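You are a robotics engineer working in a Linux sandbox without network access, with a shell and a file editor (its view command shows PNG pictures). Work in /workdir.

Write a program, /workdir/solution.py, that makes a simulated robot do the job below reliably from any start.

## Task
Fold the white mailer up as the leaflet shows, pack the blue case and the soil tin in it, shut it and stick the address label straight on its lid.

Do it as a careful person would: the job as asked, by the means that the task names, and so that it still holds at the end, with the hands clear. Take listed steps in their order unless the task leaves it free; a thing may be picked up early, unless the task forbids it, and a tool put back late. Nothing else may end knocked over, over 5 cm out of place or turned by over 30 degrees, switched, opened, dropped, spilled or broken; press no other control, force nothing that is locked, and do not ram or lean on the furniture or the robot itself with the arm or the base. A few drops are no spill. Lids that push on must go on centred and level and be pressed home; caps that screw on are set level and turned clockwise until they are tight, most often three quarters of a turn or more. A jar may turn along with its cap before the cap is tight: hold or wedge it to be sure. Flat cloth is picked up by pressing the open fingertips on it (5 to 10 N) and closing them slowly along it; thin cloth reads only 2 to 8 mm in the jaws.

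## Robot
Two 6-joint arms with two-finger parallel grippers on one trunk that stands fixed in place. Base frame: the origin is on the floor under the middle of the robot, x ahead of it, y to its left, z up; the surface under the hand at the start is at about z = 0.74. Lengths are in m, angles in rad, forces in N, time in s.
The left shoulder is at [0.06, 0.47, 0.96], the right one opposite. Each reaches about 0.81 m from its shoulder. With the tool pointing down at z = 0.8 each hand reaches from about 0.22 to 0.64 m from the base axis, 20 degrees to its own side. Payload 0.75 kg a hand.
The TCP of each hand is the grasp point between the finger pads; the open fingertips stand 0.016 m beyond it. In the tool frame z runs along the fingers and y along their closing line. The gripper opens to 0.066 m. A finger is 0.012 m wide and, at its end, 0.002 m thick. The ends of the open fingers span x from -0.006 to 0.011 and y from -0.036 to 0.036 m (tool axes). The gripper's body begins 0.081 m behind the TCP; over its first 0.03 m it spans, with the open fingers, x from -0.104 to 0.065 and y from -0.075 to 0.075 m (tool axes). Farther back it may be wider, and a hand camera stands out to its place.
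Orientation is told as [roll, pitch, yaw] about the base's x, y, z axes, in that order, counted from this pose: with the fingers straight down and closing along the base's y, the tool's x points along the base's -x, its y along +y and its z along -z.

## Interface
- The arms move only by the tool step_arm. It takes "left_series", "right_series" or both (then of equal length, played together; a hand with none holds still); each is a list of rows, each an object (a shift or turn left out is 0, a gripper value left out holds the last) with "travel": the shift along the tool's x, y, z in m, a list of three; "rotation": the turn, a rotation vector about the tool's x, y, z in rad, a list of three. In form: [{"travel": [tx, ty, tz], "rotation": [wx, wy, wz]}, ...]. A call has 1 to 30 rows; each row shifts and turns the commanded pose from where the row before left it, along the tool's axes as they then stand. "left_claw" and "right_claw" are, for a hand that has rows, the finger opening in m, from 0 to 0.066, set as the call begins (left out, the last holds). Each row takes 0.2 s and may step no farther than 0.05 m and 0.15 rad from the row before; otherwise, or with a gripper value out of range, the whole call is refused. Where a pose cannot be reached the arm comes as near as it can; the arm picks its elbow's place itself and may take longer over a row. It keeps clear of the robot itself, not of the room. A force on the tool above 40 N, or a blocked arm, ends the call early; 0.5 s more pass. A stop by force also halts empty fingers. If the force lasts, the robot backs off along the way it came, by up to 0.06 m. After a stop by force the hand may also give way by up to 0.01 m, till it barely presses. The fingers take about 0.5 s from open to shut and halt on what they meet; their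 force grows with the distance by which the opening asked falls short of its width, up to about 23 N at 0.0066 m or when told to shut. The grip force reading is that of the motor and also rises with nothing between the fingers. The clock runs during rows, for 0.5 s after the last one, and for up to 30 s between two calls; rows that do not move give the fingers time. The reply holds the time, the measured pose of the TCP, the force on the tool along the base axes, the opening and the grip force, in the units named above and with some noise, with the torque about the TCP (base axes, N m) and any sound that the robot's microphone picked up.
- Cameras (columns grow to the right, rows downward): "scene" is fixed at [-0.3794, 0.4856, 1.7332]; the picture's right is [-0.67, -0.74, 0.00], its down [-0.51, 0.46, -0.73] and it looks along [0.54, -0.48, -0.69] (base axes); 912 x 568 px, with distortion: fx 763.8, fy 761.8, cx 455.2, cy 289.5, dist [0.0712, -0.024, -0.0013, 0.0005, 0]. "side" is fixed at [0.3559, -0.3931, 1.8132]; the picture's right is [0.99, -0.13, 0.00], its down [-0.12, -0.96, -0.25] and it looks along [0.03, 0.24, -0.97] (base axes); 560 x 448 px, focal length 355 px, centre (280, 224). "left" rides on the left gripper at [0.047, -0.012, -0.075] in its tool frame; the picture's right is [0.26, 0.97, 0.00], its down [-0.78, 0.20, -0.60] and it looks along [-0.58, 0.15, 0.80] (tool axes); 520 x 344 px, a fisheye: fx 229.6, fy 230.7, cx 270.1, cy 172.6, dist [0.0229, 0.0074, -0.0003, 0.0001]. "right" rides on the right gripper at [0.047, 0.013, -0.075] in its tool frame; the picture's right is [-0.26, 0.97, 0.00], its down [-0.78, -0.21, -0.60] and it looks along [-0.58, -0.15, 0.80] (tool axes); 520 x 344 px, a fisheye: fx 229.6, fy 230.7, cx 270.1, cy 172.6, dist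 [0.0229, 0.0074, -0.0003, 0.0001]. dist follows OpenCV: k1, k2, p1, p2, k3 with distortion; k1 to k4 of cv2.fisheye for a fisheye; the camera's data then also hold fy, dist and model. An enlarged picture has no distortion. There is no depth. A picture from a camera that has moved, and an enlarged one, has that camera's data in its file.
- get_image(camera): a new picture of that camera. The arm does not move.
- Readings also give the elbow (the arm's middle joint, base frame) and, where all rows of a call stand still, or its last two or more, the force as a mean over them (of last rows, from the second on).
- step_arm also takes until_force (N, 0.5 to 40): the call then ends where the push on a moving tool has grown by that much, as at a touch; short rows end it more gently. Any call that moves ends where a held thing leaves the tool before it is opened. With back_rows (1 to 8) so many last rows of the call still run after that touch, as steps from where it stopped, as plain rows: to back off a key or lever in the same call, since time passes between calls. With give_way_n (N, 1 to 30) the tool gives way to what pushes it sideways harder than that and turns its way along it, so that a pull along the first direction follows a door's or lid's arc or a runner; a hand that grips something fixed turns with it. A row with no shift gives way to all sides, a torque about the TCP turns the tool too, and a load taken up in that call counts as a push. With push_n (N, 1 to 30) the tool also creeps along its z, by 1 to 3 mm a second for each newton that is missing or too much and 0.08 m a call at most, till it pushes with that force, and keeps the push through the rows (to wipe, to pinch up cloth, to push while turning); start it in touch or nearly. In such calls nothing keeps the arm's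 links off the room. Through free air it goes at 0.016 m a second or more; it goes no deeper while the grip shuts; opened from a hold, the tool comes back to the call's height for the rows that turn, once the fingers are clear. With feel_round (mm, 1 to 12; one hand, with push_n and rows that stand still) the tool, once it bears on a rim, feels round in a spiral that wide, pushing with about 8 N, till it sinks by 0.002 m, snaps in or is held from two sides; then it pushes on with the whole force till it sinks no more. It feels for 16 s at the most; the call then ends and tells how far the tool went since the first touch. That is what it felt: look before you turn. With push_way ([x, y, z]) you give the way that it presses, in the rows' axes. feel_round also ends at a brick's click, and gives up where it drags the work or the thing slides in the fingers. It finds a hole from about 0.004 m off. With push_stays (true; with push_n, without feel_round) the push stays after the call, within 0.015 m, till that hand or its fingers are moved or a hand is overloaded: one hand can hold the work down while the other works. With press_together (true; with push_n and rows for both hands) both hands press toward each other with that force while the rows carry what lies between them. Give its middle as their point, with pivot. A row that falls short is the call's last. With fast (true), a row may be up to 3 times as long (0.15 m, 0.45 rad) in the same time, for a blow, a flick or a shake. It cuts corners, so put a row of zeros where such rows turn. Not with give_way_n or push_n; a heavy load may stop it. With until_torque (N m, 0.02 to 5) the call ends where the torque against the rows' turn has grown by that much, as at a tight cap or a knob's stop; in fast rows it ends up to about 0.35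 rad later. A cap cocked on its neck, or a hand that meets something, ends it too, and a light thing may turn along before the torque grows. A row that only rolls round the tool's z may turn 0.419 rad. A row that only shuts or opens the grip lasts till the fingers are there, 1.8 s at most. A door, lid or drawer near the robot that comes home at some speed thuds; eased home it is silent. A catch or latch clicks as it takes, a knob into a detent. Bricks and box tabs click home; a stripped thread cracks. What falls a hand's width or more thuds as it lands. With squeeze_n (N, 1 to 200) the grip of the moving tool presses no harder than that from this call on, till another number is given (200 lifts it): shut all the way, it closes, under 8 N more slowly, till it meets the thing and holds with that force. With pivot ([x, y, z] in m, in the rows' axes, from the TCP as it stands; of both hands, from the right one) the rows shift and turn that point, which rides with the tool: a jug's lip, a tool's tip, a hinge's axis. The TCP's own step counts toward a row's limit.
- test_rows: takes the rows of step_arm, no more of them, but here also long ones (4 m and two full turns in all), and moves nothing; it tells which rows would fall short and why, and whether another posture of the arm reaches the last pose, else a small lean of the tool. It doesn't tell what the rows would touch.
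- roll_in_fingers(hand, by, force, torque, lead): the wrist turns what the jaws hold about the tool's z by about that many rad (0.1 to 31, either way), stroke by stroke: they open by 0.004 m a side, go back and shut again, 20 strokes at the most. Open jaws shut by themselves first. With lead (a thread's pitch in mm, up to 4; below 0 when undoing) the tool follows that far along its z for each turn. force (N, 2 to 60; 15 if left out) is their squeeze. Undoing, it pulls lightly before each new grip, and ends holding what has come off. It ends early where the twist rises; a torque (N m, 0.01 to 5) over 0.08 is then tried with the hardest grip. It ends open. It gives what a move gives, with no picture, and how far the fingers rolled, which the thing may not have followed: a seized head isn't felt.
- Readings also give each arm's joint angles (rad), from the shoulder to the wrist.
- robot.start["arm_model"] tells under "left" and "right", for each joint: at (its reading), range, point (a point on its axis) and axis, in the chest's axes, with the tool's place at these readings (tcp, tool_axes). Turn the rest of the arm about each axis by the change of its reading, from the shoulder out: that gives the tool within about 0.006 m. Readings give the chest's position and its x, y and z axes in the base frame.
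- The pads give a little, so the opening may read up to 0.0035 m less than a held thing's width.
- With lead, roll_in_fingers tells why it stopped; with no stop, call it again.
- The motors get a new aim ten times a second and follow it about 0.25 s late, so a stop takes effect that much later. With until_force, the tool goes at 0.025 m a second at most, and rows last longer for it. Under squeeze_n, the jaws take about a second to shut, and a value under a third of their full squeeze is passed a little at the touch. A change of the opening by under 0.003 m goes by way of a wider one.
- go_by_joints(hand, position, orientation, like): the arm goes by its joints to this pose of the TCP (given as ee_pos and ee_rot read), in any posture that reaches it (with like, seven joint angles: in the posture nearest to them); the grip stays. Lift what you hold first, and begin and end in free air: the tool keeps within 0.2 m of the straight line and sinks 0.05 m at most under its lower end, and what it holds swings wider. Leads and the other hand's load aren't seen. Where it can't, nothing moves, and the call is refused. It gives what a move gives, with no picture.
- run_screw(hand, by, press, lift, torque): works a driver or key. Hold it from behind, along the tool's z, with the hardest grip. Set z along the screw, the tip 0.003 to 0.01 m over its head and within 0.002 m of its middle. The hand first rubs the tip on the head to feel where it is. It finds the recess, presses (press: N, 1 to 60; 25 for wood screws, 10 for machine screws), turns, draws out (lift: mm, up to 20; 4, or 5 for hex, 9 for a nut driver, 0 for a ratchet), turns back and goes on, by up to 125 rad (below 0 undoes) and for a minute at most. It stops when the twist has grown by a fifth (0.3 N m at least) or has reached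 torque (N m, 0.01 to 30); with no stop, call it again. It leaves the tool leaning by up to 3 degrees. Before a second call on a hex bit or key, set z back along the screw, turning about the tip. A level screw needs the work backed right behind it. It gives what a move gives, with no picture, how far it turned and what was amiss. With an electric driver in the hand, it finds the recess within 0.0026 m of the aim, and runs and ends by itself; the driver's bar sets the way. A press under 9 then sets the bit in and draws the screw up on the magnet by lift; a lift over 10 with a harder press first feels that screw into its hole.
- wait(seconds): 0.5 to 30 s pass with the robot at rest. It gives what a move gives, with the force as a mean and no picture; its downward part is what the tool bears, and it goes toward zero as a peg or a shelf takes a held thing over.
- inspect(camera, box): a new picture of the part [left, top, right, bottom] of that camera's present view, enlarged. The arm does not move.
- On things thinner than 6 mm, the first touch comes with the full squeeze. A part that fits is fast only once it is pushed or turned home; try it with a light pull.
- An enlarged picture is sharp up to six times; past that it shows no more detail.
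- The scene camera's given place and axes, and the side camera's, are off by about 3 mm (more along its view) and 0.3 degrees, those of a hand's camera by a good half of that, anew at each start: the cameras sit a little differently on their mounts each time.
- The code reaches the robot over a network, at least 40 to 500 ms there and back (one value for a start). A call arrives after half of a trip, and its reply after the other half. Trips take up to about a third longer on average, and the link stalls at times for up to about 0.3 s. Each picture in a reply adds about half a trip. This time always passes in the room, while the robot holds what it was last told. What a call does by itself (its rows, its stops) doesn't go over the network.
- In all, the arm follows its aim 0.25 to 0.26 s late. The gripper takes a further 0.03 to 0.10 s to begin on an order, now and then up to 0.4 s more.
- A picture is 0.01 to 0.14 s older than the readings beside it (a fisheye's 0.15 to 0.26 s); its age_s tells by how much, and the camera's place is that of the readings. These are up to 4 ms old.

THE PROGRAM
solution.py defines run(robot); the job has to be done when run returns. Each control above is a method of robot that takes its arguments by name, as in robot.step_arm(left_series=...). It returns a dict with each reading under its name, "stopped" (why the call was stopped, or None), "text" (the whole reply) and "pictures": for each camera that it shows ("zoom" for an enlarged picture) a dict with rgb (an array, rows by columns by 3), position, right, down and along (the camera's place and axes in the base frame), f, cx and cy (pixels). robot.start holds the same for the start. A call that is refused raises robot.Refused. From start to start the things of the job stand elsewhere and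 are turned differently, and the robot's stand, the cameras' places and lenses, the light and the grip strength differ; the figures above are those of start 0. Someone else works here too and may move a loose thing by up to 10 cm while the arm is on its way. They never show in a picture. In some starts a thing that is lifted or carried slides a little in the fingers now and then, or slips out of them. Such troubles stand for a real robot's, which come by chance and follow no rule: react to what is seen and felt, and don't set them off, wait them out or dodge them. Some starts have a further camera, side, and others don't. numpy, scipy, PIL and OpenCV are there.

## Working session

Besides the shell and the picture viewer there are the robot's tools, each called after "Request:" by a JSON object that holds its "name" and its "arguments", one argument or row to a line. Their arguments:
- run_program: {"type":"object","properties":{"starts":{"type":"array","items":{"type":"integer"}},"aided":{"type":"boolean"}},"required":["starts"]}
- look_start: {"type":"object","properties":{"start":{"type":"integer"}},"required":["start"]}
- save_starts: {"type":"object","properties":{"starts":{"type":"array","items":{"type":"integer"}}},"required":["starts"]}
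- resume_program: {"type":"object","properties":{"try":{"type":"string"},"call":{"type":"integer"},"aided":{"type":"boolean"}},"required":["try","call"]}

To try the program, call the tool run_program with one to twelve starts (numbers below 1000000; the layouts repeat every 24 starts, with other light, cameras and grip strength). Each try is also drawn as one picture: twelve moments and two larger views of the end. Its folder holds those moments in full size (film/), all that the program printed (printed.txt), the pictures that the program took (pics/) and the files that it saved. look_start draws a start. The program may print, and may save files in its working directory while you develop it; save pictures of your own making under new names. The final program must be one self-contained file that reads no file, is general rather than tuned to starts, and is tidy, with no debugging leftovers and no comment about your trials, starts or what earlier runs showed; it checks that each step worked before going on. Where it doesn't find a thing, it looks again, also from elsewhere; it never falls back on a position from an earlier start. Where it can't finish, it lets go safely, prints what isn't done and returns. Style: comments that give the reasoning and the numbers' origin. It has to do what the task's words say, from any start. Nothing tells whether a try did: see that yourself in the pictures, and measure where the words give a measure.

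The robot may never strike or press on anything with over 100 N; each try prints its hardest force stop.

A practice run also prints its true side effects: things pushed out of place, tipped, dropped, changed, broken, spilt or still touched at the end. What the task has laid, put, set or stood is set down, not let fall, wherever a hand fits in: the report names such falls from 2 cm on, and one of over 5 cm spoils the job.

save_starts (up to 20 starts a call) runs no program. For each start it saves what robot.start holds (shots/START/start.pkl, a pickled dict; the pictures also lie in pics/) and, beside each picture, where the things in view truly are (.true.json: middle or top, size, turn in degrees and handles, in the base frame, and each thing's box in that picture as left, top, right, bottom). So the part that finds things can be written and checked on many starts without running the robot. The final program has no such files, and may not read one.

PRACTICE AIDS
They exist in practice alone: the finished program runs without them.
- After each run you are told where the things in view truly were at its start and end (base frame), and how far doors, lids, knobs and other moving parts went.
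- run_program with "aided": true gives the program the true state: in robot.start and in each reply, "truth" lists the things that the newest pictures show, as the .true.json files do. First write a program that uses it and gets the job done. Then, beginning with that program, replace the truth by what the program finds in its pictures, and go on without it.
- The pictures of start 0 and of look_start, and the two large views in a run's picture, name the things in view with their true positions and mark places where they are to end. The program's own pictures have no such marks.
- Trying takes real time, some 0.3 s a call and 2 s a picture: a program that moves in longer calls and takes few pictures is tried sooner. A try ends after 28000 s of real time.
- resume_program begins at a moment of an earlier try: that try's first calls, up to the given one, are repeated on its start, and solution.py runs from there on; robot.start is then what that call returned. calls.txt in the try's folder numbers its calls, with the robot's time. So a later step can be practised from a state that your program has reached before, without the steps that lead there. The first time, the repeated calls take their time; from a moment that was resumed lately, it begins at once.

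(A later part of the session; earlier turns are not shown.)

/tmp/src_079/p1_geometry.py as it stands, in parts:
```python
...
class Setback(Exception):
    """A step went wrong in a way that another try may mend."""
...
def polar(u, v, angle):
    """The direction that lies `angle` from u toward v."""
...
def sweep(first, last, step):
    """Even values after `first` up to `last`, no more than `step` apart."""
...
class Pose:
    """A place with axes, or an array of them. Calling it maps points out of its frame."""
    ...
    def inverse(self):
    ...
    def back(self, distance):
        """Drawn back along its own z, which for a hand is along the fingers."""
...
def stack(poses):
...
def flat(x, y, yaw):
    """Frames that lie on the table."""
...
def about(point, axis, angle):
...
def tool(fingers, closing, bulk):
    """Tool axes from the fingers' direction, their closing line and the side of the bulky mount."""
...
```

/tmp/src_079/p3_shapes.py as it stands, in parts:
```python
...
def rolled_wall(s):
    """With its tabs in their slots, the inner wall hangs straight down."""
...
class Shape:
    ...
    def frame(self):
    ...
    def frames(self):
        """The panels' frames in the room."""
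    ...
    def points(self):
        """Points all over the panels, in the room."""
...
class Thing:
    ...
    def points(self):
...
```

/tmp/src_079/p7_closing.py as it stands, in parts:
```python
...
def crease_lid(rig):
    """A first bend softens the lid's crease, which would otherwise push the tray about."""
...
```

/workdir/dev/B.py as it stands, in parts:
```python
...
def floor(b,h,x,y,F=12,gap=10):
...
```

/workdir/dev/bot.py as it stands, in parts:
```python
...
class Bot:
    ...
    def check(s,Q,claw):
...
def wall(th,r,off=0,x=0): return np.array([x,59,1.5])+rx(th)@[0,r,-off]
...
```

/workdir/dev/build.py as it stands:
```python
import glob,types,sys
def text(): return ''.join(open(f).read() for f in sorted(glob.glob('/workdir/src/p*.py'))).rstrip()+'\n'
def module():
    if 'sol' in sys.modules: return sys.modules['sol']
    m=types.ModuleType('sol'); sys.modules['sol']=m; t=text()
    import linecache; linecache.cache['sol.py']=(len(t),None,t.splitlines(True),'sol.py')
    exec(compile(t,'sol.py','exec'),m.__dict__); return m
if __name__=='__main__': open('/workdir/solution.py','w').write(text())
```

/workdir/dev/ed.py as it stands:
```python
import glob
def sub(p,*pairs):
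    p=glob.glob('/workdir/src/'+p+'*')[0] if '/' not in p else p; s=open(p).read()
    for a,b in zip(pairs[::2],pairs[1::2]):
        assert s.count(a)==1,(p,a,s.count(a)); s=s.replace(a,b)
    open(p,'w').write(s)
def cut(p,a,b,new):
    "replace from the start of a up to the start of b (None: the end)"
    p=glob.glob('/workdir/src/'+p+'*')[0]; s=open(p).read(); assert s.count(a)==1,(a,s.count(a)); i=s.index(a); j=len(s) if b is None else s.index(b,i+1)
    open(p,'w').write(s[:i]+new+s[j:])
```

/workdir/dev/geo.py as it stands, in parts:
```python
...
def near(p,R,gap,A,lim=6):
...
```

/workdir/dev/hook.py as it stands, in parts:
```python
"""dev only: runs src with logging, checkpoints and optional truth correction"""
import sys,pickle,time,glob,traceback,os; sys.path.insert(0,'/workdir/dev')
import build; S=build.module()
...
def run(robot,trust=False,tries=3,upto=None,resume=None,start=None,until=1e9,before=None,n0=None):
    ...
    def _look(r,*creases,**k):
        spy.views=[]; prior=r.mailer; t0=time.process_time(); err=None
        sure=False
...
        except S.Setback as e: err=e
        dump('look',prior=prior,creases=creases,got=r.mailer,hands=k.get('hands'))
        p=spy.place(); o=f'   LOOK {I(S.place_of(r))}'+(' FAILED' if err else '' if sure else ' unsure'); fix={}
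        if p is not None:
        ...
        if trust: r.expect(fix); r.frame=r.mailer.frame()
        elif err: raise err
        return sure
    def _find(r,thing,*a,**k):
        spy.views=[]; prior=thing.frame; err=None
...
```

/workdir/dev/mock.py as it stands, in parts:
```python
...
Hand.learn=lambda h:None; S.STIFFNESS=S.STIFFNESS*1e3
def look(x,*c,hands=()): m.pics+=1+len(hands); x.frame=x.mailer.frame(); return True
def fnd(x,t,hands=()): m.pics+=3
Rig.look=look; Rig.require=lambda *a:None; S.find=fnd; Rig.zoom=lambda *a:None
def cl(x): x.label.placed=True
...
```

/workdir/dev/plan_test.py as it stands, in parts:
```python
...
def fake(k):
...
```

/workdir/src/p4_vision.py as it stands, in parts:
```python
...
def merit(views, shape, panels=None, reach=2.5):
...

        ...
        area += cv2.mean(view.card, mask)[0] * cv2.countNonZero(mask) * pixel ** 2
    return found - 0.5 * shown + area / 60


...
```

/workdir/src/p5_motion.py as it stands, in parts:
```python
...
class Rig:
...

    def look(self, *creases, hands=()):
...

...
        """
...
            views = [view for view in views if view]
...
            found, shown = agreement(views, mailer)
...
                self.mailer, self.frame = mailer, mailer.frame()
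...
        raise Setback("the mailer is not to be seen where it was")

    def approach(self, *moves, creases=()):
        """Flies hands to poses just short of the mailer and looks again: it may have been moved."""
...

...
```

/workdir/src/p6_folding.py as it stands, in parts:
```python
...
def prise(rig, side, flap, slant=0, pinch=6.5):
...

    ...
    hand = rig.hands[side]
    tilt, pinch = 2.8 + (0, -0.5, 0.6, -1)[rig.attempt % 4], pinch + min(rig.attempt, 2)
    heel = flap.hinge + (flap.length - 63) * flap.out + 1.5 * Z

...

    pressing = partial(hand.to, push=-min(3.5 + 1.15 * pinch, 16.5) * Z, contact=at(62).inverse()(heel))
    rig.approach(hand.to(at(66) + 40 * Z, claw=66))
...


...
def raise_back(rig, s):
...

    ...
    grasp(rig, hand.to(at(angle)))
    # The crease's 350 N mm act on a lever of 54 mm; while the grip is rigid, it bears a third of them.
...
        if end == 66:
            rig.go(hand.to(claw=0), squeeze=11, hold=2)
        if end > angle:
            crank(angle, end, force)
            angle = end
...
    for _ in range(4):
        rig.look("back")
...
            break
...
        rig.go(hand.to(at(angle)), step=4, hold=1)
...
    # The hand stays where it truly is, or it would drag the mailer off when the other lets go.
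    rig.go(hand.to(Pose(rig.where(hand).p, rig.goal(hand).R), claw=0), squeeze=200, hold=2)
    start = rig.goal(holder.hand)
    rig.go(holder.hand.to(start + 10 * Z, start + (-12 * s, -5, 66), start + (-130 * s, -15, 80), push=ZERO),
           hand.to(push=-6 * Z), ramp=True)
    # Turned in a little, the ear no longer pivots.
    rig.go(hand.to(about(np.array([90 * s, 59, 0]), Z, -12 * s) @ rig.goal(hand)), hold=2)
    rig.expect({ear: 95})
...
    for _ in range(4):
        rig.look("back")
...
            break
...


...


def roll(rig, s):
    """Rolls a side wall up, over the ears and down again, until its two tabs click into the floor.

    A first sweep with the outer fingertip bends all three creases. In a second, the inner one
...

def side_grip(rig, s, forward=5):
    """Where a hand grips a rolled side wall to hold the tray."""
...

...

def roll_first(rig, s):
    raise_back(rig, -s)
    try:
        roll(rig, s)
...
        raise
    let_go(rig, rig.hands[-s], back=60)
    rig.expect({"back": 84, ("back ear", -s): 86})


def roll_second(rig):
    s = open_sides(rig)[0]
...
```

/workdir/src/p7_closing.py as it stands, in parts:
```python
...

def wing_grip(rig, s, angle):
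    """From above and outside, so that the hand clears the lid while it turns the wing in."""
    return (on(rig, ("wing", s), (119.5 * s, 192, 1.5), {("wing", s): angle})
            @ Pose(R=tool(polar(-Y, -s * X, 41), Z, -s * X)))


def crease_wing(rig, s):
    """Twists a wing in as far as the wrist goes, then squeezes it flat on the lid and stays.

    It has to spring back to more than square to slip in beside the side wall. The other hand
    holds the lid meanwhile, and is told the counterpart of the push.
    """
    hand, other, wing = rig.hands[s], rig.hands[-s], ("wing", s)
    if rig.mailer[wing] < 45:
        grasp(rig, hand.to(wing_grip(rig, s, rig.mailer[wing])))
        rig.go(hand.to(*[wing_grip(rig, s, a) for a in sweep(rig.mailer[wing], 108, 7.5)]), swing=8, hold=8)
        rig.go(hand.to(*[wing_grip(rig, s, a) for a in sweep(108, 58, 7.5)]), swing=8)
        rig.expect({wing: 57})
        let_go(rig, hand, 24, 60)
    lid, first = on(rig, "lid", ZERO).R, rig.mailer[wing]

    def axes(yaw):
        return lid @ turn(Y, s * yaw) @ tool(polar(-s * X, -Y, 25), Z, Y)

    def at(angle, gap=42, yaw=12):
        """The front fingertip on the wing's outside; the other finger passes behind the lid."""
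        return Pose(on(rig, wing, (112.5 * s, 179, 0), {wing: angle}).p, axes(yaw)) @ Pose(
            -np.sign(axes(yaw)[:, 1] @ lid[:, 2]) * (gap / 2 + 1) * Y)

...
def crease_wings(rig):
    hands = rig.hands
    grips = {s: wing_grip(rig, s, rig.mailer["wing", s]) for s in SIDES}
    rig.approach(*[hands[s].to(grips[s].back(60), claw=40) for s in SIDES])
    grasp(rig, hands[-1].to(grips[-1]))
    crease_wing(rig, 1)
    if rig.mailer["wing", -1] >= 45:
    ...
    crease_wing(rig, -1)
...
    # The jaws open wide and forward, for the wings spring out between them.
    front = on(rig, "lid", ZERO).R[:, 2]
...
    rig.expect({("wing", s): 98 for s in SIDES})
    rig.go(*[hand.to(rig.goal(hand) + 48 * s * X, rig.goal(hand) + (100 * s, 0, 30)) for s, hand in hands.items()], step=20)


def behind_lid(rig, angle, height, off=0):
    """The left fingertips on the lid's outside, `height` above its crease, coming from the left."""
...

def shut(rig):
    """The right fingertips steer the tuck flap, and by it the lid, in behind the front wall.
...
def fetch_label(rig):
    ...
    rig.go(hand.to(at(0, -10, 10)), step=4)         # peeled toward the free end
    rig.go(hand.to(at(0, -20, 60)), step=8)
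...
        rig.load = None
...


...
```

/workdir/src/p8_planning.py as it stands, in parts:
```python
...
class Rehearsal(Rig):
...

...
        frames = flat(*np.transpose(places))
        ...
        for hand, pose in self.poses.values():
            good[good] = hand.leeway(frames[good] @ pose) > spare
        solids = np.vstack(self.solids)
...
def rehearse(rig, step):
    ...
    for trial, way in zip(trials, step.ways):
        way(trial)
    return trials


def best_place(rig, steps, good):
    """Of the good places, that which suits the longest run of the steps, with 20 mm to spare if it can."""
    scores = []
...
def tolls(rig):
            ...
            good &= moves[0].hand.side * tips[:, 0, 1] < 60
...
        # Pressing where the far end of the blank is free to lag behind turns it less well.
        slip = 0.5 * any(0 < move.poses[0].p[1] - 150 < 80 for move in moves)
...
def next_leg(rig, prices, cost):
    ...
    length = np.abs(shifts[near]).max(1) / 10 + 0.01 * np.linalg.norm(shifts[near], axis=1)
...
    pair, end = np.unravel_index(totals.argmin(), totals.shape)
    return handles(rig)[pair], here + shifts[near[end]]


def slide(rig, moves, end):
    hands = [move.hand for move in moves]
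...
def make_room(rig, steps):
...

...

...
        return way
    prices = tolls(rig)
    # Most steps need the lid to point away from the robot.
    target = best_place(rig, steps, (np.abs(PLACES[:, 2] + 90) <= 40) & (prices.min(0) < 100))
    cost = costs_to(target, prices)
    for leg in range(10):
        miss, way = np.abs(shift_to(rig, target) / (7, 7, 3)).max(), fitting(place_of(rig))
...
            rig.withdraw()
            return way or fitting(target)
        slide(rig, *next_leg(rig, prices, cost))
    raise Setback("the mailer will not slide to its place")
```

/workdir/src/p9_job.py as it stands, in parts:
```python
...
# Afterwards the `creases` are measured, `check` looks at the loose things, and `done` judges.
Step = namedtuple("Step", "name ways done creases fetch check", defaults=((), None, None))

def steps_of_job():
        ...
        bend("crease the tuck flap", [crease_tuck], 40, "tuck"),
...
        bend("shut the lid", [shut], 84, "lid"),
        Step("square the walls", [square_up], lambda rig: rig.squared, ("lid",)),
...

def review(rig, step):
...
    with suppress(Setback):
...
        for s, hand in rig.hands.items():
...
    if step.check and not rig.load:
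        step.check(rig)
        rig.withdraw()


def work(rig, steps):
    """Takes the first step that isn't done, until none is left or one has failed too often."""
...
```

```bash
cd /workdir; cat > /tmp/e1.py <<'EOF'
import sys; sys.path.insert(0,'/workdir/dev')
from ed import *
sub('p4','''area / AREA


AREA = 60
''','''area / 60
''')
cut('p5','    def look(self, *creases','    def approach(','''    def look(self, *creases, hands=()):
        """Measures the mailer's place and some creases, and tells whether all was as expected.

        In doubt it searches farther round, at last with all cameras.
        """
        views = [self.zoom(name, self.mailer.points()) for name in (self.wide if creases else ["scene"])]
        views += [self.picture(hand.name) for hand in hands]
        for span, swing, enough in ((0, 0, 0.75), (40, 20, 0.45), (140, 40, 0.45)):
            if span > 100:
                views += [self.picture(name) for name in self.cameras]
            views = [view for view in views if view]
            mailer = measure(views, self.mailer, creases, span, swing)
            found, shown = agreement(views, mailer)
            expected = all(abs(mailer[crease] - self.mailer[crease]) < 9 for crease in creases)
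            if found > max(enough * shown, 30) and (span or expected):
                self.mailer, self.frame = mailer, mailer.frame()
                return not span
        raise Setback("the mailer is not to be seen where it was")

''')
cut('p9','def review(','def work(','''def review(rig, step):
    """Sees what a step did. If that is a surprise, the hands' cameras look from both sides as well."""
    expected, sure = rig.mailer, False
    with suppress(Setback):
        sure = rig.look(*step.creases)
    if not sure:
        for s, hand in rig.hands.items():
            place = (np.clip(rig.mailer["x"], 300, 420), rig.mailer["y"] - 210 * s, 180)
            rig.fly(hand, rig.frame.inverse() @ Pose(place, tool(-Z, X, s * Y)))
        rig.mailer = rig.mailer.but({crease: expected[crease] for crease in step.creases})
        rig.look(*step.creases, hands=rig.hands.values())
    if step.check and not rig.load:
        step.check(rig)
        rig.withdraw()


''')
# prise
sub('p6','pinch + rig.attempt\n','pinch + min(rig.attempt, 2)\n','push=-(3.5 + 1.15 * pinch) * Z','push=-min(3.5 + 1.15 * pinch, 16.5) * Z')
# back wall
cut('p6','    # The crease\'s 350 N mm act','def side_grip(','''    # The crease's 350 N mm act on a lever of 54 mm; while the grip is rigid, it bears a third of them.
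    for end, force in ((12, 4.4), (45, 4.4), (66, 6.5), (85, 5.5)):
        if end == 66:
            rig.go(hand.to(claw=0), squeeze=11, hold=2)
        if end > angle:
            crank(angle, end, force)
            angle = end
    rig.expect({"back": 84, ear: 84})
    for _ in range(4):
        rig.look("back")
        if abs(rig.mailer["back"] - 83) < 3:
            break
        angle += np.clip(83 - rig.mailer["back"], -8, 8)
        rig.go(hand.to(at(angle)), step=4, hold=1)
    rig.require(74 < rig.mailer["back"] < 94, "the back wall did not come up")
    # The hand stays where it truly is, or it would drag the mailer off when the other lets go.
    rig.go(hand.to(Pose(rig.where(hand).p, rig.goal(hand).R), claw=0), squeeze=200, hold=2)
    start = rig.goal(holder.hand)
    rig.go(holder.hand.to(start + 10 * Z, start + (-12 * s, -5, 66), start + (-130 * s, -15, 80), push=ZERO),
           hand.to(push=-6 * Z), ramp=True)
    # Turned in a little, the ear no longer pivots.
    rig.go(hand.to(about(np.array([90 * s, 59, 0]), Z, -12 * s) @ rig.goal(hand)), hold=2)
    rig.expect({ear: 95})
    # Below 83 degrees the far ear blocks the side wall; past 88 the inner wall jams on the back wall.
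    for _ in range(4):
        rig.look("back")
        if abs(rig.mailer["back"] - 85.5) < 1.8:
            break
        tip_back(rig, hand, np.clip(85.5 - rig.mailer["back"], -6, 6))


def tip_back(rig, hand, by):
    """The hand that holds the back wall turns it about its crease."""
    rig.go(hand.to(*[about(59 * Y, X, a) @ rig.goal(hand) for a in sweep(0, by, 6)]), step=6, hold=1)
    rig.expect({"back": rig.mailer["back"] + by})


def roll(rig, s):
    """Rolls a side wall up, over the ears and down again, until its two tabs click into the floor.

    A first sweep with the outer fingertip bends all three creases. In a second, the inner one
    hooks the wall's edge and draws it down while the outer finger backs the wall, and the jaws
    squeeze it upright low down, where they have the most leverage.
    """
    hand, clicks = rig.hands[s], rig.clicks

    def at(x, z, out, toward=0, gap=0, y=-18):
        return fingertip((s * x, y, z), lean(s, out, max(5, 14 + y / 2)), toward * s * X, gap)

    def outer(gap, out, *places, push=None):
        return hand.to(*[at(x, z, out, 1, gap) for x, z in places], claw=gap, push=push)

    def inner(gap, out, *places):
        return hand.to(*[at(x, z, out, -1, gap) for x, z in places], claw=gap)

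    def first_sweep():
        rig.approach(outer(50, 10, (223, 80)))
        press(rig, outer(50, 10, (223, 1.5)))
        rig.go(outer(50, 10, (210, 2), (203, 18), (194, 30)), step=9)
        # The crease nearest to the fingertip's path would take all of the bend. So the tip slides
        # in close to the inner crease, and from there goes round the outer one.
        rig.go(outer(50, 30, (174, 17)), step=7)
        rig.go(outer(50, 30, (162, 41), (144, 63)), step=10)
        rig.go(outer(50, 22, (120, 77), (100, 81)), step=10)
        # Of the two creases at the top, too, the lower one gives only to a push close by.
        rig.go(outer(60, 20, (88, 79), (79, 74), (73, 64), push=(-2 * s, 0, -3)), step=6, hold=4, ramp=True)
        rig.go(outer(60, 20, (85, 95), (115, 135), (200, 140), push=ZERO))
        rig.go(inner(66, 20, (165, 120), (158, 68)))
        rig.go(inner(66, 20, (125, 75), (95, 81), (62, 80), (50, 73)), step=12)

    def gather():
        """A wall that has sprung open again is only pushed back upright."""
        rig.approach(outer(66, 25, (160, 100)))
        rig.go(outer(66, 25, (160, 45)))
        rig.go(outer(66, 25, (100, 45)), step=10)

    def tuck_in():
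        for gap, out, x, z in ((58, 18, 46, 60), (52, 12, 48, 46), (44, 5, 55, 33), (38, 0, 59, 20), (32, 0, 65, 12)):
            rig.go(inner(gap, out, (x, z)), step=7)
        rig.go(hand.to(at(88, 13, 0), claw=0), step=3, hold=2, squeeze=200)
        rig.expect({**rolled_wall(s), ("front ear", s): 90, ("back ear", s): 90, "front": 84})
        # Under a lighter squeeze the fingers wipe the inner wall down, so that the tabs catch in the slots.
        rig.go(hand.to(claw=0), squeeze=13, hold=1)
        rig.go(hand.to(at(89, 7, 0), push=-17 * Z), step=1, hold=2, ramp=True)
        rig.go(hand.to(at(89, 9, 0), claw=26, push=ZERO), hold=3, squeeze=200)
        rig.go(hand.to(at(89.5, 72, 0)), step=25)
        for y, force in ((-18, 10), (-31, 14), (15, 14)):
            if rig.clicks < clicks + 2:
                rig.go(hand.to(at(88, 70, 0, y=y), claw=3), hold=1)
                rig.go(hand.to(at(88, 60, 0, y=y), push=-force * Z), step=3, hold=2)
                rig.go(hand.to(at(88, 75, 0, y=y), push=ZERO))

    for _ in range(3):
        try:
            (gather if rig.mailer["inner", s] > 50 else first_sweep)()
            tuck_in()
        except Setback:
            # The other hand keeps its hold meanwhile.
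            rig.go(hand.to(rig.goal(hand) + 5 * Z, claw=66, push=ZERO), hold=2, squeeze=200)
            rig.go(hand.to(rig.goal(hand).back(50) + 30 * Z))
        if rig.clicks >= clicks + 2:
            return
        rig.fly(hand, Pose((200 * s, -10, 150), lean(s, 15, 5, Y, -s * X)))
        rig.look(("outer", s), hands=[hand])
        if s not in open_sides(rig):
            return
    raise Setback("the side wall's tabs do not catch")


''')
cut('p6','def roll_first(','def roll_second(','''def roll_first(rig, s):
    raise_back(rig, -s)
    try:
        roll(rig, s)
    except Setback:
        tip_back(rig, rig.hands[-s], -36)       # let go upright, it would fling the tray over
        raise
    let_go(rig, rig.hands[-s], back=60)
    rig.expect({"back": 84, ("back ear", -s): 86})


''')
# lid crease with the wings
cut('p7','    # The jaws open wide and forward','def behind_lid(','''    # While both hands have the lid, they give its crease a first bend. They press down on the
    # tray, which would tip otherwise.
    first, hinge = rig.mailer["lid"], on(rig, "lid", (0, 117, 1.5)).p
    held = {hand: about(hinge, X, -first) @ rig.goal(hand) for hand in hands.values()}
    for start, end, down in ((first, first, 4), (first, 48, 4), (48, 22, 0)):
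        rig.go(*[hand.to(*[about(hinge, X, a) @ pose for a in sweep(start, end, 6)], push=-down * Z)
                 for hand, pose in held.items()], step=10, ramp=True, hold=1)
        rig.expect({"lid": end})
    # The jaws open wide and forward, for the wings spring out between them.
    front = on(rig, "lid", ZERO).R[:, 2]
    rig.go(*[hand.to(rig.goal(hand) + 22 * front, claw=66) for hand in hands.values()], hold=2)
    rig.expect({("wing", s): 98 for s in SIDES})
    rig.go(*[hand.to(rig.goal(hand) + 48 * s * X, rig.goal(hand) + (100 * s, 0, 30)) for s, hand in hands.items()], step=20)


''')
cut('p7','def crease_lid(','def shut(','')
sub('p9','''        bend("crease the wings", [crease_wings], 88, ("wing", 1), ("wing", -1)),
        bend("crease the lid", [crease_lid], 12, "lid"),
''','''        Step("crease the wings", [crease_wings], lambda rig: min(rig.mailer["wing", s] for s in SIDES) > 88,
             ("back", "lid", ("wing", 1), ("wing", -1))),
''')
sub('p7','''    rig.go(hand.to(at(0, -20, 60)), step=8)
''','''    rig.go(hand.to(at(0, -20, 60)), step=8)
    view = rig.zoom("scene", label.points())
    if view and spot([view], label, label.frame.p, 4, FEEDER)[0] > 0.5:
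        rig.load = None
        raise Setback("the label has stayed on its feeder")
''')
# planning
sub('p8','''    def fits(self, places):
        """For each place of the mailer: is all that was noted in reach and clear of other things?"""''','''    def fits(self, places, spare=0):
        """For each place of the mailer: is all that was noted in reach, by `spare` degrees, and clear?"""''',
'hand.leeway(frames[good] @ pose) > 0','hand.leeway(frames[good] @ pose) > spare',
'good[good] = trial.fits(PLACES[good])\n        # Pressing','good[good] = trial.fits(PLACES[good], 3)\n        # Pressing')
cut('p8','    totals = cost[near]','def slide(','''    # The way to take hold has to suit the very place where the mailer lies.
    out_of_reach = [any(move.hand.leeway(rig.frame @ stack([move.poses[0], move.poses[0] + 60 * Z])).min() < -1
                        for move in moves) for moves in handles(rig)]
    totals = (cost[near] + 0.7 * length * prices[:, passed].mean(-1) + prices[:, passed[:, 0]] + 5 * (cost[near] > 0)
              + 1000 * np.c_[out_of_reach])
    pair, end = np.unravel_index(totals.argmin(), totals.shape)
    return handles(rig)[pair], here + shifts[near[end]]


''')
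cut('p8','    def fitting(place):',None,'''    def fitting(place, spare=0):
        return next((way for way, trial in trials.items() if trial.fits([place], spare)[0]), None)

    if way := fitting(place_of(rig), 2):
        return way
    prices = tolls(rig)
    # Most steps need the lid to point away from the robot.
    target = best_place(rig, steps, (np.abs(PLACES[:, 2] + 90) <= 40) & (prices.min(0) < 100))
    cost = costs_to(target, prices)
    for leg in range(10):
        miss, way = np.abs(shift_to(rig, target) / (7, 7, 3)).max(), fitting(place_of(rig))
        if miss < (2 if way else 0.8) + 0.2 * leg:
            rig.withdraw()
            return way or fitting(target)
        slide(rig, *next_leg(rig, prices, cost))
    raise Setback("the mailer will not slide to its place")
''')
sub('/workdir/dev/hook.py','try: look(r,*creases,**k)','sure=False\n        try: sure=look(r,*creases,**k)',
"+(' FAILED' if err else ''); fix={}","+(' FAILED' if err else '' if sure else ' unsure'); fix={}",
"        elif err: raise err\n    def _find","        elif err: raise err\n        return sure\n    def _find")
sub('/workdir/dev/mock.py','x.frame=x.mailer.frame()','x.frame=x.mailer.frame(); return True',"S.find=fnd","S.find=fnd; Rig.zoom=lambda *a:None")
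EOF
python /tmp/e1.py && python dev/mock.py 14
```

```text
4 t10 pics 0 lift the right back ear [324.   5. -89.]
13 t29 pics 3 lift the right side wall [324.   5. -89.]
22 t46 pics 6 fold the right back ear [324.   5. -89.]
38 t77 pics 10 lift the left back ear [324.   5. -89.]
47 t96 pics 13 lift the left side wall [324.   5. -89.]
56 t113 pics 16 fold the left back ear [324.   5. -89.]
72 t143 pics 20 lift the front wall [324.   5. -89.]
90 t187 pics 27 fold the front wall [ 400.   70. -100.]
107 t234 pics 31 fold the left front ear [ 400.   70. -100.]
122 t268 pics 35 fold the right front ear [ 400.   70. -100.]
137 t302 pics 39 roll one side wall [ 400.   70. -100.]
197 t419 pics 53 roll the other side wall [ 380.   70. -100.]
       roll_first:1326>raise_back:1215 hands 11
       roll_first:1328>roll:1292>tuck_in:1275 hands 11
253 t522 pics 68 pack the case [ 350. -130.  -90.]
268 t563 pics 77 pack the tin [ 350. -130.  -90.]
       pick_up:1403>fly:923 right fly 3
       pick_up:1409>fly:923 right fly 7
       pick_up:1409>fly:923 right body-card 8
       pick_up:1410>arrive:893 right body-card 8
       pick_up:1411 right body-card 9
       pick_up:1412 right body-card 11
       pick_up:1415>lift:1057 right body-card 8
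       set_down:1421>approach:1006>fly:923 right body-card 9
       set_down:1421>approach:1006>fly:923 right fly 9
       set_down:1423>press:1048 right body-card 12
       set_down:1423>press:1049 right body-card 11
       set_down:1425 right body-card 11
       set_down:1426>lift:1057 right body-card 12
284 t605 pics 86 crease the tuck flap [ 350. -130.  -90.]
300 t644 pics 90 crease the wings [ 350. -130.  -90.]
       crease_tuck:1448 right body-card 7
       crease_tuck:1449 right body-card 8Traceback (most recent call last):
  File "/workdir/dev/mock.py", line 48, in <module>
    S.work(r,S.steps_of_job())
    ~~~~~~^^^^^^^^^^^^^^^^^^^^
  File "sol.py", line 1998, in work
    way = step.ways[0] if rig.load else make_room(rig, todo)
                                        ~~~~~~~~~^^^^^^^^^^^
  File "/workdir/dev/mock.py", line 45, in mr
    m.worst.clear(); return room(x,steps)
                            ~~~~^^^^^^^^^
  File "sol.py", line 1853, in make_room
    target = best_place(rig, steps, (np.abs(PLACES[:, 2] + 90) <= 40) & (prices.min(0) < 100))
  File "sol.py", line 1738, in best_place
    raise Stuck(f"there is no room to {steps[0].name}")
sol.Stuck: there is no room to crease the wings
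```

```bash
cd /workdir; cat > /tmp/t1.py <<'EOF'
import sys; sys.path.insert(0,'/workdir/dev')
from plan_test import *
r=fake(14)
r.expect({**rolled_wall(1),**rolled_wall(-1),'front':84,'back':84,'tuck':54,**{(e,s):90 for e in('front ear','back ear') for s in SIDES}})
t=Rehearsal(r); crease_wings(t)
P=PLACES[(abs(PLACES[:,2]+90)<=40)]
fr=flat(*P.T)
L=np.array([h.leeway(fr@p) for h,p in t.poses.values()])
m=L.min(0); b=m.argmax(); print(P[b],m[b])
for (h,p),l in zip(t.poses.values(),L[:,b]):
    if l<8: print(h.name,p.p.round(),p.R[:,2].round(2),round(l),np.degrees(h.joints(fr[b]@p)).round())
print((np.minimum.accumulate(L,0)>0).sum(1))
EOF
python /tmp/t1.py
```

```text
[490   0 -90] -5.15420602574631
right [123.  69. 129.] [-0.9 -0.2 -0.4] 6 [  16.   60.   50.   68.   81. -102.]
right [106.  69. 121.] [-0.9 -0.2 -0.4] 4 [  18.   62.   47.   68.   80. -100.]
right [ 96.  69. 121.] [-0.9 -0.2 -0.4] 3 [ 19.  63.  45.  68.  79. -99.]
right [ 91.  66. 121.] [-0.9 -0.2 -0.4] 4 [ 19.  62.  46.  69.  79. -99.]
right [ 80.  63. 122.] [-0.9 -0.2 -0.4] 3 [ 20.  63.  46.  69.  78. -98.]
right [ 64.  66. 121.] [-0.9 -0.2 -0.4] 0 [ 22.  66.  40.  69.  78. -95.]
right [ 63.  64. 122.] [-0.9 -0.1 -0.4] 7 [ 22.  59.  53.  71.  69. -99.]
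left [-123.   69.  129.] [ 0.9 -0.2 -0.4] 6 [-16.  60.  50. -68.  81. 102.]
left [-106.   69.  121.] [ 0.9 -0.2 -0.4] 4 [-18.  62.  47. -68.  80. 100.]
left [-96.  69. 121.] [ 0.9 -0.2 -0.4] 3 [-19.  63.  46. -68.  79.  99.]
left [-91.  66. 121.] [ 0.9 -0.2 -0.4] 4 [-19.  62.  46. -69.  79.  99.]
left [-80.  63. 122.] [ 0.9 -0.2 -0.4] 3 [-20.  63.  46. -69.  78.  99.]
left [-64.  66. 121.] [ 0.9 -0.2 -0.4] 0 [-22.  66.  40. -69.  78.  95.]
left [-63.  64. 122.] [ 0.9 -0.1 -0.4] 7 [-22.  59.  53. -71.  69.  99.]
right [ 52.  31. 111.] [-0.9  0.2 -0.4] 7 [  28.   44.   89.  102.   45. -162.]
right [ 52.  26. 108.] [-0.9  0.2 -0.3] -5 [  29.   43.   92.  109.   45. -174.]
right [ 52.  21. 103.] [-0.9  0.3 -0.3] -5 [ 30.  43.  95. 116.  46. 174.]
left [-52.  31. 111.] [ 0.9  0.2 -0.4] 7 [ -28.   44.   89. -102.   46.  162.]
left [-52.  26. 108.] [ 0.9  0.2 -0.3] -5 [ -29.   43.   92. -109.   45.  174.]
left [-52.  21. 103.] [ 0.9  0.3 -0.3] -5 [ -30.   43.   95. -116.   46. -174.]
right [ 52.  30. 110.] [-0.9  0.2 -0.4] 4 [  29.   44.   90.  104.   45. -165.]
left [-52.  30. 110.] [ 0.9  0.2 -0.4] 4 [ -29.   44.   90. -104.   45.  165.]
[7233 5241 5193 5115 5011 4963 4886 4783 4675 4548 4459 4322 4209 4113 4013 3950 3889 3800 3659 3467 3247 3019 2794 2794 2794 2794 2522 2503 2474 2463 2463 2463 2434 2434 2434 2331 2262 2175 2061
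 1993 1918 1881 1869 1855 1794 1680 1524 1365 1218 1076 1076 1076 1076 1022 1014 1000  997  997  997  980  980  980  979  958  868  650  365  127    0    0    0    0    0    0    0    0    0    0
    0    0    0    0    0    0    0    0    0    0    0    0    0    0    0    0    0    0    0    0    0    0]
```

```bash
cd /workdir; cat > /tmp/e2.py <<'EOF'
import sys; sys.path.insert(0,'/workdir/dev')
from ed import *
cut('p7','    # While both hands have the lid','    # The jaws open wide and forward','')
sub('p7','rig.goal(hand) + 22 * front, claw=66)','rig.goal(hand) + 22 * front, claw=66, push=ZERO)')
cut('p7','def wing_grip(','def crease_wing(','''def wing_grip(rig, s, angle):
    """From above and outside, so that the hand clears the lid while it turns the wing in."""
    return (on(rig, ("wing", s), (119.5 * s, 192, 1.5), {("wing", s): angle})
            @ Pose(R=tool(polar(-Y, -s * X, 41), Z, -s * X)))


def reach_for_wings(rig):
    rig.approach(*[hand.to(wing_grip(rig, s, rig.mailer["wing", s]).back(60), claw=40) for s, hand in rig.hands.items()])
    return {s: hand.to(wing_grip(rig, s, rig.mailer["wing", s])) for s, hand in rig.hands.items()}


def crease_lid(rig):
    """A new crease is stiff enough to push the tray about, so the lid gets a first bend by its wings.

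    The hands press down meanwhile, or the tray would tip instead.
    """
    grasp(rig, *reach_for_wings(rig).values())
    first, hinge = rig.mailer["lid"], on(rig, "lid", (0, 117, 1.5)).p
    held = {hand: about(hinge, X, -first) @ rig.goal(hand) for hand in rig.hands.values()}
    for start, end, down in ((first, first, 4), (first, 48, 4), (48, 22, 0)):
        rig.go(*[hand.to(*[about(hinge, X, a) @ pose for a in sweep(start, end, 6)], push=-down * Z)
                 for hand, pose in held.items()], step=10, ramp=True, hold=1)
        rig.expect({"lid": end})
    rig.go(*[hand.to(claw=24) for hand in held], hold=2)
    rig.go(*[hand.to(rig.goal(hand).back(60)) for hand in held], step=20)


''')
sub('p7','''    grips = {s: wing_grip(rig, s, rig.mailer["wing", s]) for s in SIDES}
    rig.approach(*[hands[s].to(grips[s].back(60), claw=40) for s in SIDES])
    grasp(rig, hands[-1].to(grips[-1]))
''','''    grasp(rig, reach_for_wings(rig)[-1])
''')
sub('p9','''        Step("crease the wings", [crease_wings], lambda rig: min(rig.mailer["wing", s] for s in SIDES) > 88,
             ("back", "lid", ("wing", 1), ("wing", -1))),
''','''        Step("crease the lid", [crease_lid], lambda rig: rig.mailer["lid"] > 10, ("back", "lid")),
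        Step("crease the wings", [crease_wings], lambda rig: min(rig.mailer["wing", s] for s in SIDES) > 88,
             ("lid", ("wing", 1), ("wing", -1))),
''')
EOF
python /tmp/e2.py && python dev/mock.py 14 | tail -n +30
```

```text
284 t605 pics 86 crease the tuck flap [ 350. -130.  -90.]
300 t644 pics 90 crease the lid [ 350. -130.  -90.]
       crease_tuck:1448 right body-card 7
       crease_tuck:1449 right body-card 8
321 t700 pics 98 crease the wings [480.   0. -90.]
       make_room:1871>slide:1833>arrive:893 right body-card 1
       make_room:1871>slide:1834>let_go:1317 right body-card 1
       make_room:1871>slide:1834>let_go:1318 right body-card 1Traceback (most recent call last):
  File "/workdir/dev/mock.py", line 48, in <module>
    S.work(r,S.steps_of_job())
    ~~~~~~^^^^^^^^^^^^^^^^^^^^
  File "sol.py", line 2010, in work
    way = step.ways[0] if rig.load else make_room(rig, todo)
                                        ~~~~~~~~~^^^^^^^^^^^
  File "/workdir/dev/mock.py", line 45, in mr
    m.worst.clear(); return room(x,steps)
                            ~~~~^^^^^^^^^
  File "sol.py", line 1864, in make_room
    target = best_place(rig, steps, (np.abs(PLACES[:, 2] + 90) <= 40) & (prices.min(0) < 100))
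  File "sol.py", line 1749, in best_place
    raise Stuck(f"there is no room to {steps[0].name}")
sol.Stuck: there is no room to crease the wings
```

```bash
cd /workdir; cat > /tmp/t1.py <<'EOF'
import sys; sys.path.insert(0,'/workdir/dev')
from plan_test import *
r=fake(14)
r.expect({**rolled_wall(1),**rolled_wall(-1),'front':84,'back':84,'tuck':54,**{(e,s):90 for e in('front ear','back ear') for s in SIDES}})
def show(fn,**st):
    m0=r.mailer; r.expect(st); t=Rehearsal(r); fn(t); r.mailer=m0
    P=PLACES[(abs(PLACES[:,2]+90)<=40)]
    fr=flat(*P.T)
    L=np.array([h.leeway(fr@p) for h,p in t.poses.values()])
    m=L.min(0); b=m.argmax(); print(fn.__name__,st,P[b],m[b], 'n',(m>0).sum(), 'x',P[m>0,0].min() if (m>0).any() else 0,P[m>0,0].max() if (m>0).any() else 0,'fits',t.fits(P).sum())
    for (h,p),l in zip(t.poses.values(),L[:,b]):
        if l<m[b]+2 and h.side>0: print('   ',h.name,p.p.round(),p.R[:,2].round(2),round(l),np.degrees(h.joints(fr[b]@p)).round())
show(crease_lid); show(crease_wings); show(crease_wings,lid=10); show(crease_wings,lid=22); show(crease_tuck)
r.expect({('wing',1):98,('wing',-1):98,'lid':22}); show(shut)
EOF
python /tmp/t1.py
```

```text
crease_lid {} [480   0 -90] 3.3566704694658833 n 14 x 400 490 fits 14
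    right [120.  21. 120.] [-0.7  0.4 -0.6] 4 [  31.   27.  107.  101.   19. -165.]
    right [120.  15. 115.] [-0.7  0.5 -0.6] 3 [ 33.  27. 112. 127.  20. 166.]
crease_wings {} [440   0 -90] 12.12678645669817 n 980 x 250 490 fits 976
    right [106.  45. 137.] [-0.4  0.4 -0.8] 12 [39. 24. 97.  8. 22. -5.]
    right [102.  42. 137.] [-0.3  0.5 -0.8] 13 [42. 24. 97. -8. 23. 18.]
    right [ 64.  66. 121.] [-0.9 -0.2 -0.4] 13 [  23.   53.   65.   72.   72. -107.]
crease_wings {'lid': 10} [490   0 -90] 1.4836080069398365 n 8 x 470 490 fits 8
    right [106.  31. 132.] [-0.4  0.6 -0.7] 2 [39. 28. 97. -6. 12.  4.]
crease_wings {'lid': 22} [ 330   40 -130] -1.2524469914073677 n 0 x 0 0 fits 0
    right [ 64.  43. 117.] [-0.9 -0.1 -0.5] 1 [  62.   21.  128. -167.   33.  155.]
    right [ 84.  24. 112.] [-0.9  0.1 -0.4] -1 [  73.   24.  129. -138.   44.  143.]
    right [100.  24. 112.] [-0.9  0.1 -0.4] -1 [  74.   23.  133. -138.   46.  145.]
crease_tuck {} [ 400  -10 -100] 28.754386953858813 n 5235 x 250 490 fits 4352
    right [ 50.  39. 173.] [-1.  0.  0.] 30 [ 30.  36. 111. 125.  70. -64.]
    right [ 50.  39. 168.] [-1.  0.  0.] 29 [ 30.  37. 111. 125.  70. -72.]
shut {} [440 -20 -80] 14.714509303980876 n 550 x 320 490 fits 487
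    right [-15. -73.  68.] [-0.2  0.4 -0.9] 16 [  60.   33.   94.  -22.   29. -115.]
    right [-15. -83.  79.] [-0.2  0.4 -0.9] 15 [  61.   31.   96.  -23.   30. -114.]
    right [-15. -88.  85.] [-0.2  0.4 -0.9] 15 [  62.   30.   97.  -23.   31. -114.]
```

```bash
cd /workdir; cat > /tmp/e3.py <<'EOF'
import sys; sys.path.insert(0,'/workdir/dev')
from ed import *
cut('p7','def reach_for_wings(','def crease_wing(','')
sub('p7','''    grasp(rig, reach_for_wings(rig)[-1])
''','''    grips = {s: wing_grip(rig, s, rig.mailer["wing", s]) for s in SIDES}
    rig.approach(*[hands[s].to(grips[s].back(60), claw=40) for s in SIDES])
    grasp(rig, hands[-1].to(grips[-1]))
''','''    # The jaws open wide and forward''','''    # A new crease is stiff enough to push the tray about. So while both hands have the lid, they
    # give it a first bend, and press down lest the tray tip instead.
    first, hinge = rig.mailer["lid"], on(rig, "lid", (0, 117, 1.5)).p
    held = {hand: about(hinge, X, -first) @ rig.goal(hand) for hand in hands.values()}
    for start, end, down in ((first, first, 4), (first, 48, 4), (48, 22, 0)):
        rig.go(*[hand.to(*[about(hinge, X, a) @ pose for a in sweep(start, end, 6)], push=-down * Z)
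                 for hand, pose in held.items()], step=10, ramp=True, hold=1)
        rig.expect({"lid": end})
    # The jaws open wide and forward''','tool(polar(-s * X, -Y, 25), Z, Y)','tool(polar(-s * X, -Y, 25), Z, -Y)')
sub('p9','''        Step("crease the lid", [crease_lid], lambda rig: rig.mailer["lid"] > 10, ("back", "lid")),
''','','("lid", ("wing", 1), ("wing", -1))),','("back", "lid", ("wing", 1), ("wing", -1))),')
EOF
python /tmp/e3.py; sed -i 's/^show(crease_lid); /  /; s/^  show(crease_wings);/show(crease_wings);/' /tmp/t1.py; python /tmp/t1.py;  python dev/mock.py 14 | tail -n +30
```

```text
crease_wings {} [440   0 -90] 12.12678645669817 n 668 x 260 490 fits 468
    right [106.  45. 137.] [-0.4  0.4 -0.8] 12 [39. 24. 97.  8. 22. -5.]
    right [102.  42. 137.] [-0.3  0.5 -0.8] 13 [42. 24. 97. -8. 23. 18.]
    right [ 96.  69. 121.] [-0.9 -0.2 -0.4] 14 [20. 52. 69. 72. 74. 70.]
    right [ 80.  63. 122.] [-0.9 -0.2 -0.4] 14 [22. 52. 69. 72. 72. 70.]
    right [ 64.  66. 121.] [-0.9 -0.2 -0.4] 12 [23. 54. 65. 73. 72. 72.]
crease_wings {'lid': 10} [490   0 -90] 1.4836080069398365 n 6 x 470 490 fits 6
    right [106.  31. 132.] [-0.4  0.6 -0.7] 2 [39. 28. 97. -6. 12.  4.]
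crease_wings {'lid': 22} [ 380  -50 -100] -1.9827200623317973 n 0 x 0 0 fits 0
    right [117.  31. 128.] [-0.6  0.4 -0.7] 0 [ 41.   8. 134. 168.  11. 169.]
crease_tuck {} [ 400  -10 -100] 28.754386953858813 n 5235 x 250 490 fits 4352
    right [ 50.  39. 173.] [-1.  0.  0.] 30 [ 30.  36. 111. 125.  70. -64.]
    right [ 50.  39. 168.] [-1.  0.  0.] 29 [ 30.  37. 111. 125.  70. -72.]
shut {} [440 -20 -80] 14.714509303980876 n 550 x 320 490 fits 487
    right [-15. -73.  68.] [-0.2  0.4 -0.9] 16 [  60.   33.   94.  -22.   29. -115.]
    right [-15. -83.  79.] [-0.2  0.4 -0.9] 15 [  61.   31.   96.  -23.   30. -114.]
    right [-15. -88.  85.] [-0.2  0.4 -0.9] 15 [  62.   30.   97.  -23.   31. -114.]
       make_room:1860>slide:1825>press:1048 left body-card 4
       make_room:1860>slide:1825>press:1049 right body-card 3
       make_room:1860>slide:1825>press:1049 left body-card 3
       make_room:1860>slide:1833 right body-card 0
       make_room:1860>slide:1833 left body-card 2
       make_room:1860>slide:1835 right body-card 1
       make_room:1860>slide:1837 right body-card 1
       make_room:1858>withdraw:966>fly:923 right fly 12
       make_room:1858>withdraw:966>fly:923 left fly 12
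       shut:1549>arrive:893 left body-card 6
       shut:1555 left body-card 4
363 t809 pics 104 stick the label on [400.  30. -80.]
382 t861 pics 111 wipe the label down [400.  30. -80.]
       fetch_label:1599>arrive:893 left body-ground 11
416 919.6000000000014 114 {}
```

```bash
cd /workdir; cat > /tmp/e4.py <<'EOF'
import sys; sys.path.insert(0,'/workdir/dev')
from ed import *
sub('p8','''        way(trial)
    return trials''','''        way(trial)
        if step.ahead:
            mailer = trial.mailer
            step.ahead(trial)
            trial.mailer = mailer
    return trials''')
sub('p9','''Step = namedtuple("Step", "name ways done creases fetch check", defaults=((), None, None))''',
'''# `ahead` has to fit at the same place, since the mailer is hard to take hold of in between.
Step = namedtuple("Step", "name ways done creases fetch check ahead", defaults=((), None, None, None))''',
'("back", "lid", ("wing", 1), ("wing", -1))),','("back", "lid", ("wing", 1), ("wing", -1)), ahead=shut),')
EOF
python /tmp/e4.py; nproc; (python dev/plan_test.py 0 1 2 3 4 5 > /tmp/pa.txt 2>&1 & python dev/plan_test.py 6 7 8 9 10 11 > /tmp/pb.txt 2>&1 & python dev/plan_test.py 12 13 14 15 16 17 > /tmp/pc.txt 2>&1 & python dev/plan_test.py 18 19 20 21 22 23 > /tmp/pd.txt 2>&1; wait); cat /tmp/p[a-d].txt
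```

```text
2
0: [439 -110 46] |0 >[440 -110 40] >[440 -120 30] >[440 -120 20] >[440 -120 10] >[430 -120 0] >[420 -120 -10] >[410 -110 -20] >[400 -80 -30] >[400 -70 -30] >[390 -70 -40] STUCK 0 the mailer will not slide to its place; |2 >[380 -70 -40] >[370 -70 -50] >[360 -70 -60] >[350 -70 -60] >[340 -70 -70] >[330 -70 -70] >[320 -80 -80] >[310 -90 -90] >[300 -100 -90] |3 >[300 -110 -90] w3 |6 >[300 -100 -90] >[310 -90 -90] >[350 -90 -120] >[360 -80 -110] >[370 -70 -100] >[380 -60 -90] w6 |10 >[370 -70 -90] >[360 -80 -80] >[360 -90 -80] w10 |11 >[400 -20 -70] >[410 -10 -80] >[420 0 -90] >[430 10 -100] >[440 20 -110] |13 >[430 20 -110] >[420 10 -110] >[410 0 -100] |17 >[320 -30 -90] 76s
1: [341 -37 -111] |3 >[360 30 -130] >[350 40 -130] |8 >[380 10 -130] >[380 -50 -90] >[370 -90 -80] w10 |11 >[390 -110 -110] |15 >[400 40 -100] |16 >[400 30 -80] 45s
2: [312 -183 -88] w3 |4 >[350 -90 -70] w6 w7 |8 >[330 -100 -90] |10 >[330 -140 -90] w10 |11 COST106 >[390 -110 -110] STUCK 15 there is no room to crease the wings; |16 >[400 0 -80] |18 >[320 -60 -90] 52s
3: [341 -35 -88] |3 >[360 40 -110] |9 >[380 70 -100] |10 |11 >[390 -80 -80] |15 >[400 -10 -80] 52s
4: [388 128 -88] |0 >[330 -10 -70] |6 >[380 90 -100] |11 >[380 -60 -100] >[390 -80 -80] |15 >[410 30 -90] 39s
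5: [269 -142 -84] |0 COST169 >[290 -130 -90] >[300 -110 -90] |3 w3 |6 >[360 -60 -80] w6 |7 >[370 -50 -110] |9 >[320 -70 -80] |10 >[320 -120 -90] w10 |11 COST109 >[350 -120 -120] >[390 -110 -110] |15 >[410 -70 -90] |17 >[330 -20 -90] 70s
6: [351 -84 -96] |3 >[350 -10 -70] w6 w7 |8 >[330 -60 -90] |10 >[340 -120 -90] w10 |11 >[390 -110 -110] STUCK 15 there is no room to crease the wings; |16 >[400 30 -80] 46s
7: [323 -4 -65] |0 >[350 0 -60] >[340 0 -70] >[320 0 -90] |6 >[390 20 -90] |10 >[390 50 -120] >[410 70 -110] >[420 70 -100] |11 >[390 -80 -80] |15 >[410 10 -90] |17 >[340 0 -90] 63s
8: [387 -114 -110] |2 >[300 -110 -90] |3 w3 |6 >[380 -60 -90] w6 |10 >[330 -140 -90] w10 |11 COST106 >[390 -110 -110] |15 >[420 0 -100] |16 >[380 30 -70] |18 >[330 -40 -90] 58s
9: [374 -111 -127] |2 >[370 -110 -120] >[360 -110 -120] >[350 -80 -120] >[340 -70 -110] >[330 -80 -100] >[320 -90 -100] >[310 -100 -90] |3 >[290 -120 -90] w3 |4 >[360 -80 -80] w6 |7 >[380 -90 -80] w7 w10 |11 >[390 -110 -110] |15 >[400 -90 -90] |16 >[400 0 -80] 61s
10: [341 10 -82] |0 >[330 -10 -70] |6 >[380 80 -100] |11 >[380 -70 -90] >[390 -80 -80] |15 >[410 30 -90] 41s
11: [365 -39 -108] |0 >[350 -30 -90] >[320 0 -90] |6 >[390 30 -90] |10 >[360 80 -100] |11 >[380 -70 -90] >[390 -80 -80] |15 >[400 -20 -80] 50s
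12: [407 -28 160] |0 >[410 10 200] >[410 20 -150] >[400 20 -140] >[390 20 -130] >[380 20 -120] >[370 10 -110] >[360 10 -100] >[350 10 -90] >[340 0 -80] |4 >[370 -60 -80] w6 w7 |10 >[370 -90 -80] w10 |11 >[440 20 -110] |13 >[430 30 -100] >[420 30 -90] 55s
13: [303 80 -92] |0 >[290 100 -90] w0 |6 >[320 130 -90] >[340 160 -120] >[340 170 -120] >[350 180 -130] |8 >[330 130 -100] >[320 120 -90] |10 |11 COST107 >[350 120 -60] >[390 110 -70] |12 >[390 60 -80] |15 >[390 40 -80] |16 >[380 40 -70] 72s
14: [324 5 -89] |6 >[400 70 -100] |10 >[380 70 -100] |11 >[390 -80 -80] |15 >[400 -10 -80] 45s
15: [391 154 -76] |0 >[330 10 -80] >[320 0 -90] |6 >[380 80 -100] |11 >[380 -70 -90] >[390 -80 -80] |15 >[410 30 -90] 46s
16: [481 73 81] w0 |1 >[490 60 80] >[480 30 80] >[460 10 60] >[450 0 50] >[450 -10 40] >[440 -20 30] >[430 -30 20] >[430 -40 10] >[430 -40 0] >[430 -40 -10] STUCK 1 the mailer will not slide to its place; |2 >[430 -50 -10] >[420 -40 -20] >[410 -30 -30] >[400 -20 -40] >[390 -10 -50] >[380 0 -60] >[370 10 -70] |6 >[390 10 -90] STUCK 10 there is no room to roll one side wall; |11 >[390 -80 -80] |15 >[390 -30 -80] |16 >[390 -20 -80] >[390 -10 -80] >[390 0 -80] >[390 10 -80] >[390 20 -80] 73s
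17: [307 -110 -64] |0 COST238 >[320 -110 -80] >[330 -150 -90] w3 |4 >[330 -100 -70] |6 >[360 -130 -50] w6 w7 |8 >[330 -100 -90] |10 >[330 -140 -90] w10 |11 COST106 >[390 -110 -110] |15 >[420 -60 -90] |17 >[310 -60 -90] 48s
18: [365 -123 -95] |3 >[360 -120 -90] >[290 -120 -90] w3 |4 >[360 -90 -80] w6 |7 w7 w10 |11 >[390 -110 -110] |15 >[460 -10 -90] |16 >[400 -10 -80] 45s
19: [366 -39 -83] |0 >[350 -30 -80] >[320 0 -90] |6 >[360 -110 -80] w6 |7 w7 |8 >[330 -70 -90] |10 >[320 -130 -90] w10 |11 COST107 >[350 -130 -120] >[390 -110 -110] |15 >[420 30 -90] 77s
20: [340 -15 -93] |3 >[360 10 -80] w6 |7 >[380 10 -90] STUCK 10 there is no room to roll one side wall; |11 >[390 -80 -80] |15 >[400 40 -100] |16 >[400 30 -80] 51s
21: [364 9 -115] |0 >[350 10 -120] >[340 10 -110] >[320 0 -90] |6 >[390 10 -90] STUCK 10 there is no room to roll one side wall; |11 >[390 -80 -80] |15 >[400 40 -100] |16 >[400 30 -80] 54s
22: [337 -50 -67] |0 >[320 -40 -80] >[320 -10 -80] |6 >[380 30 -90] STUCK 10 there is no room to roll one side wall; |11 >[390 -80 -80] |15 >[390 -50 -80] |16 >[400 30 -80] 55s
23: [322 -27 -114] |0 >[330 -10 -70] |6 >[380 -30 -90] STUCK 10 there is no room to roll one side wall; |11 >[390 -80 -80] |15 >[400 40 -100] |16 >[410 10 -80] 49s
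```

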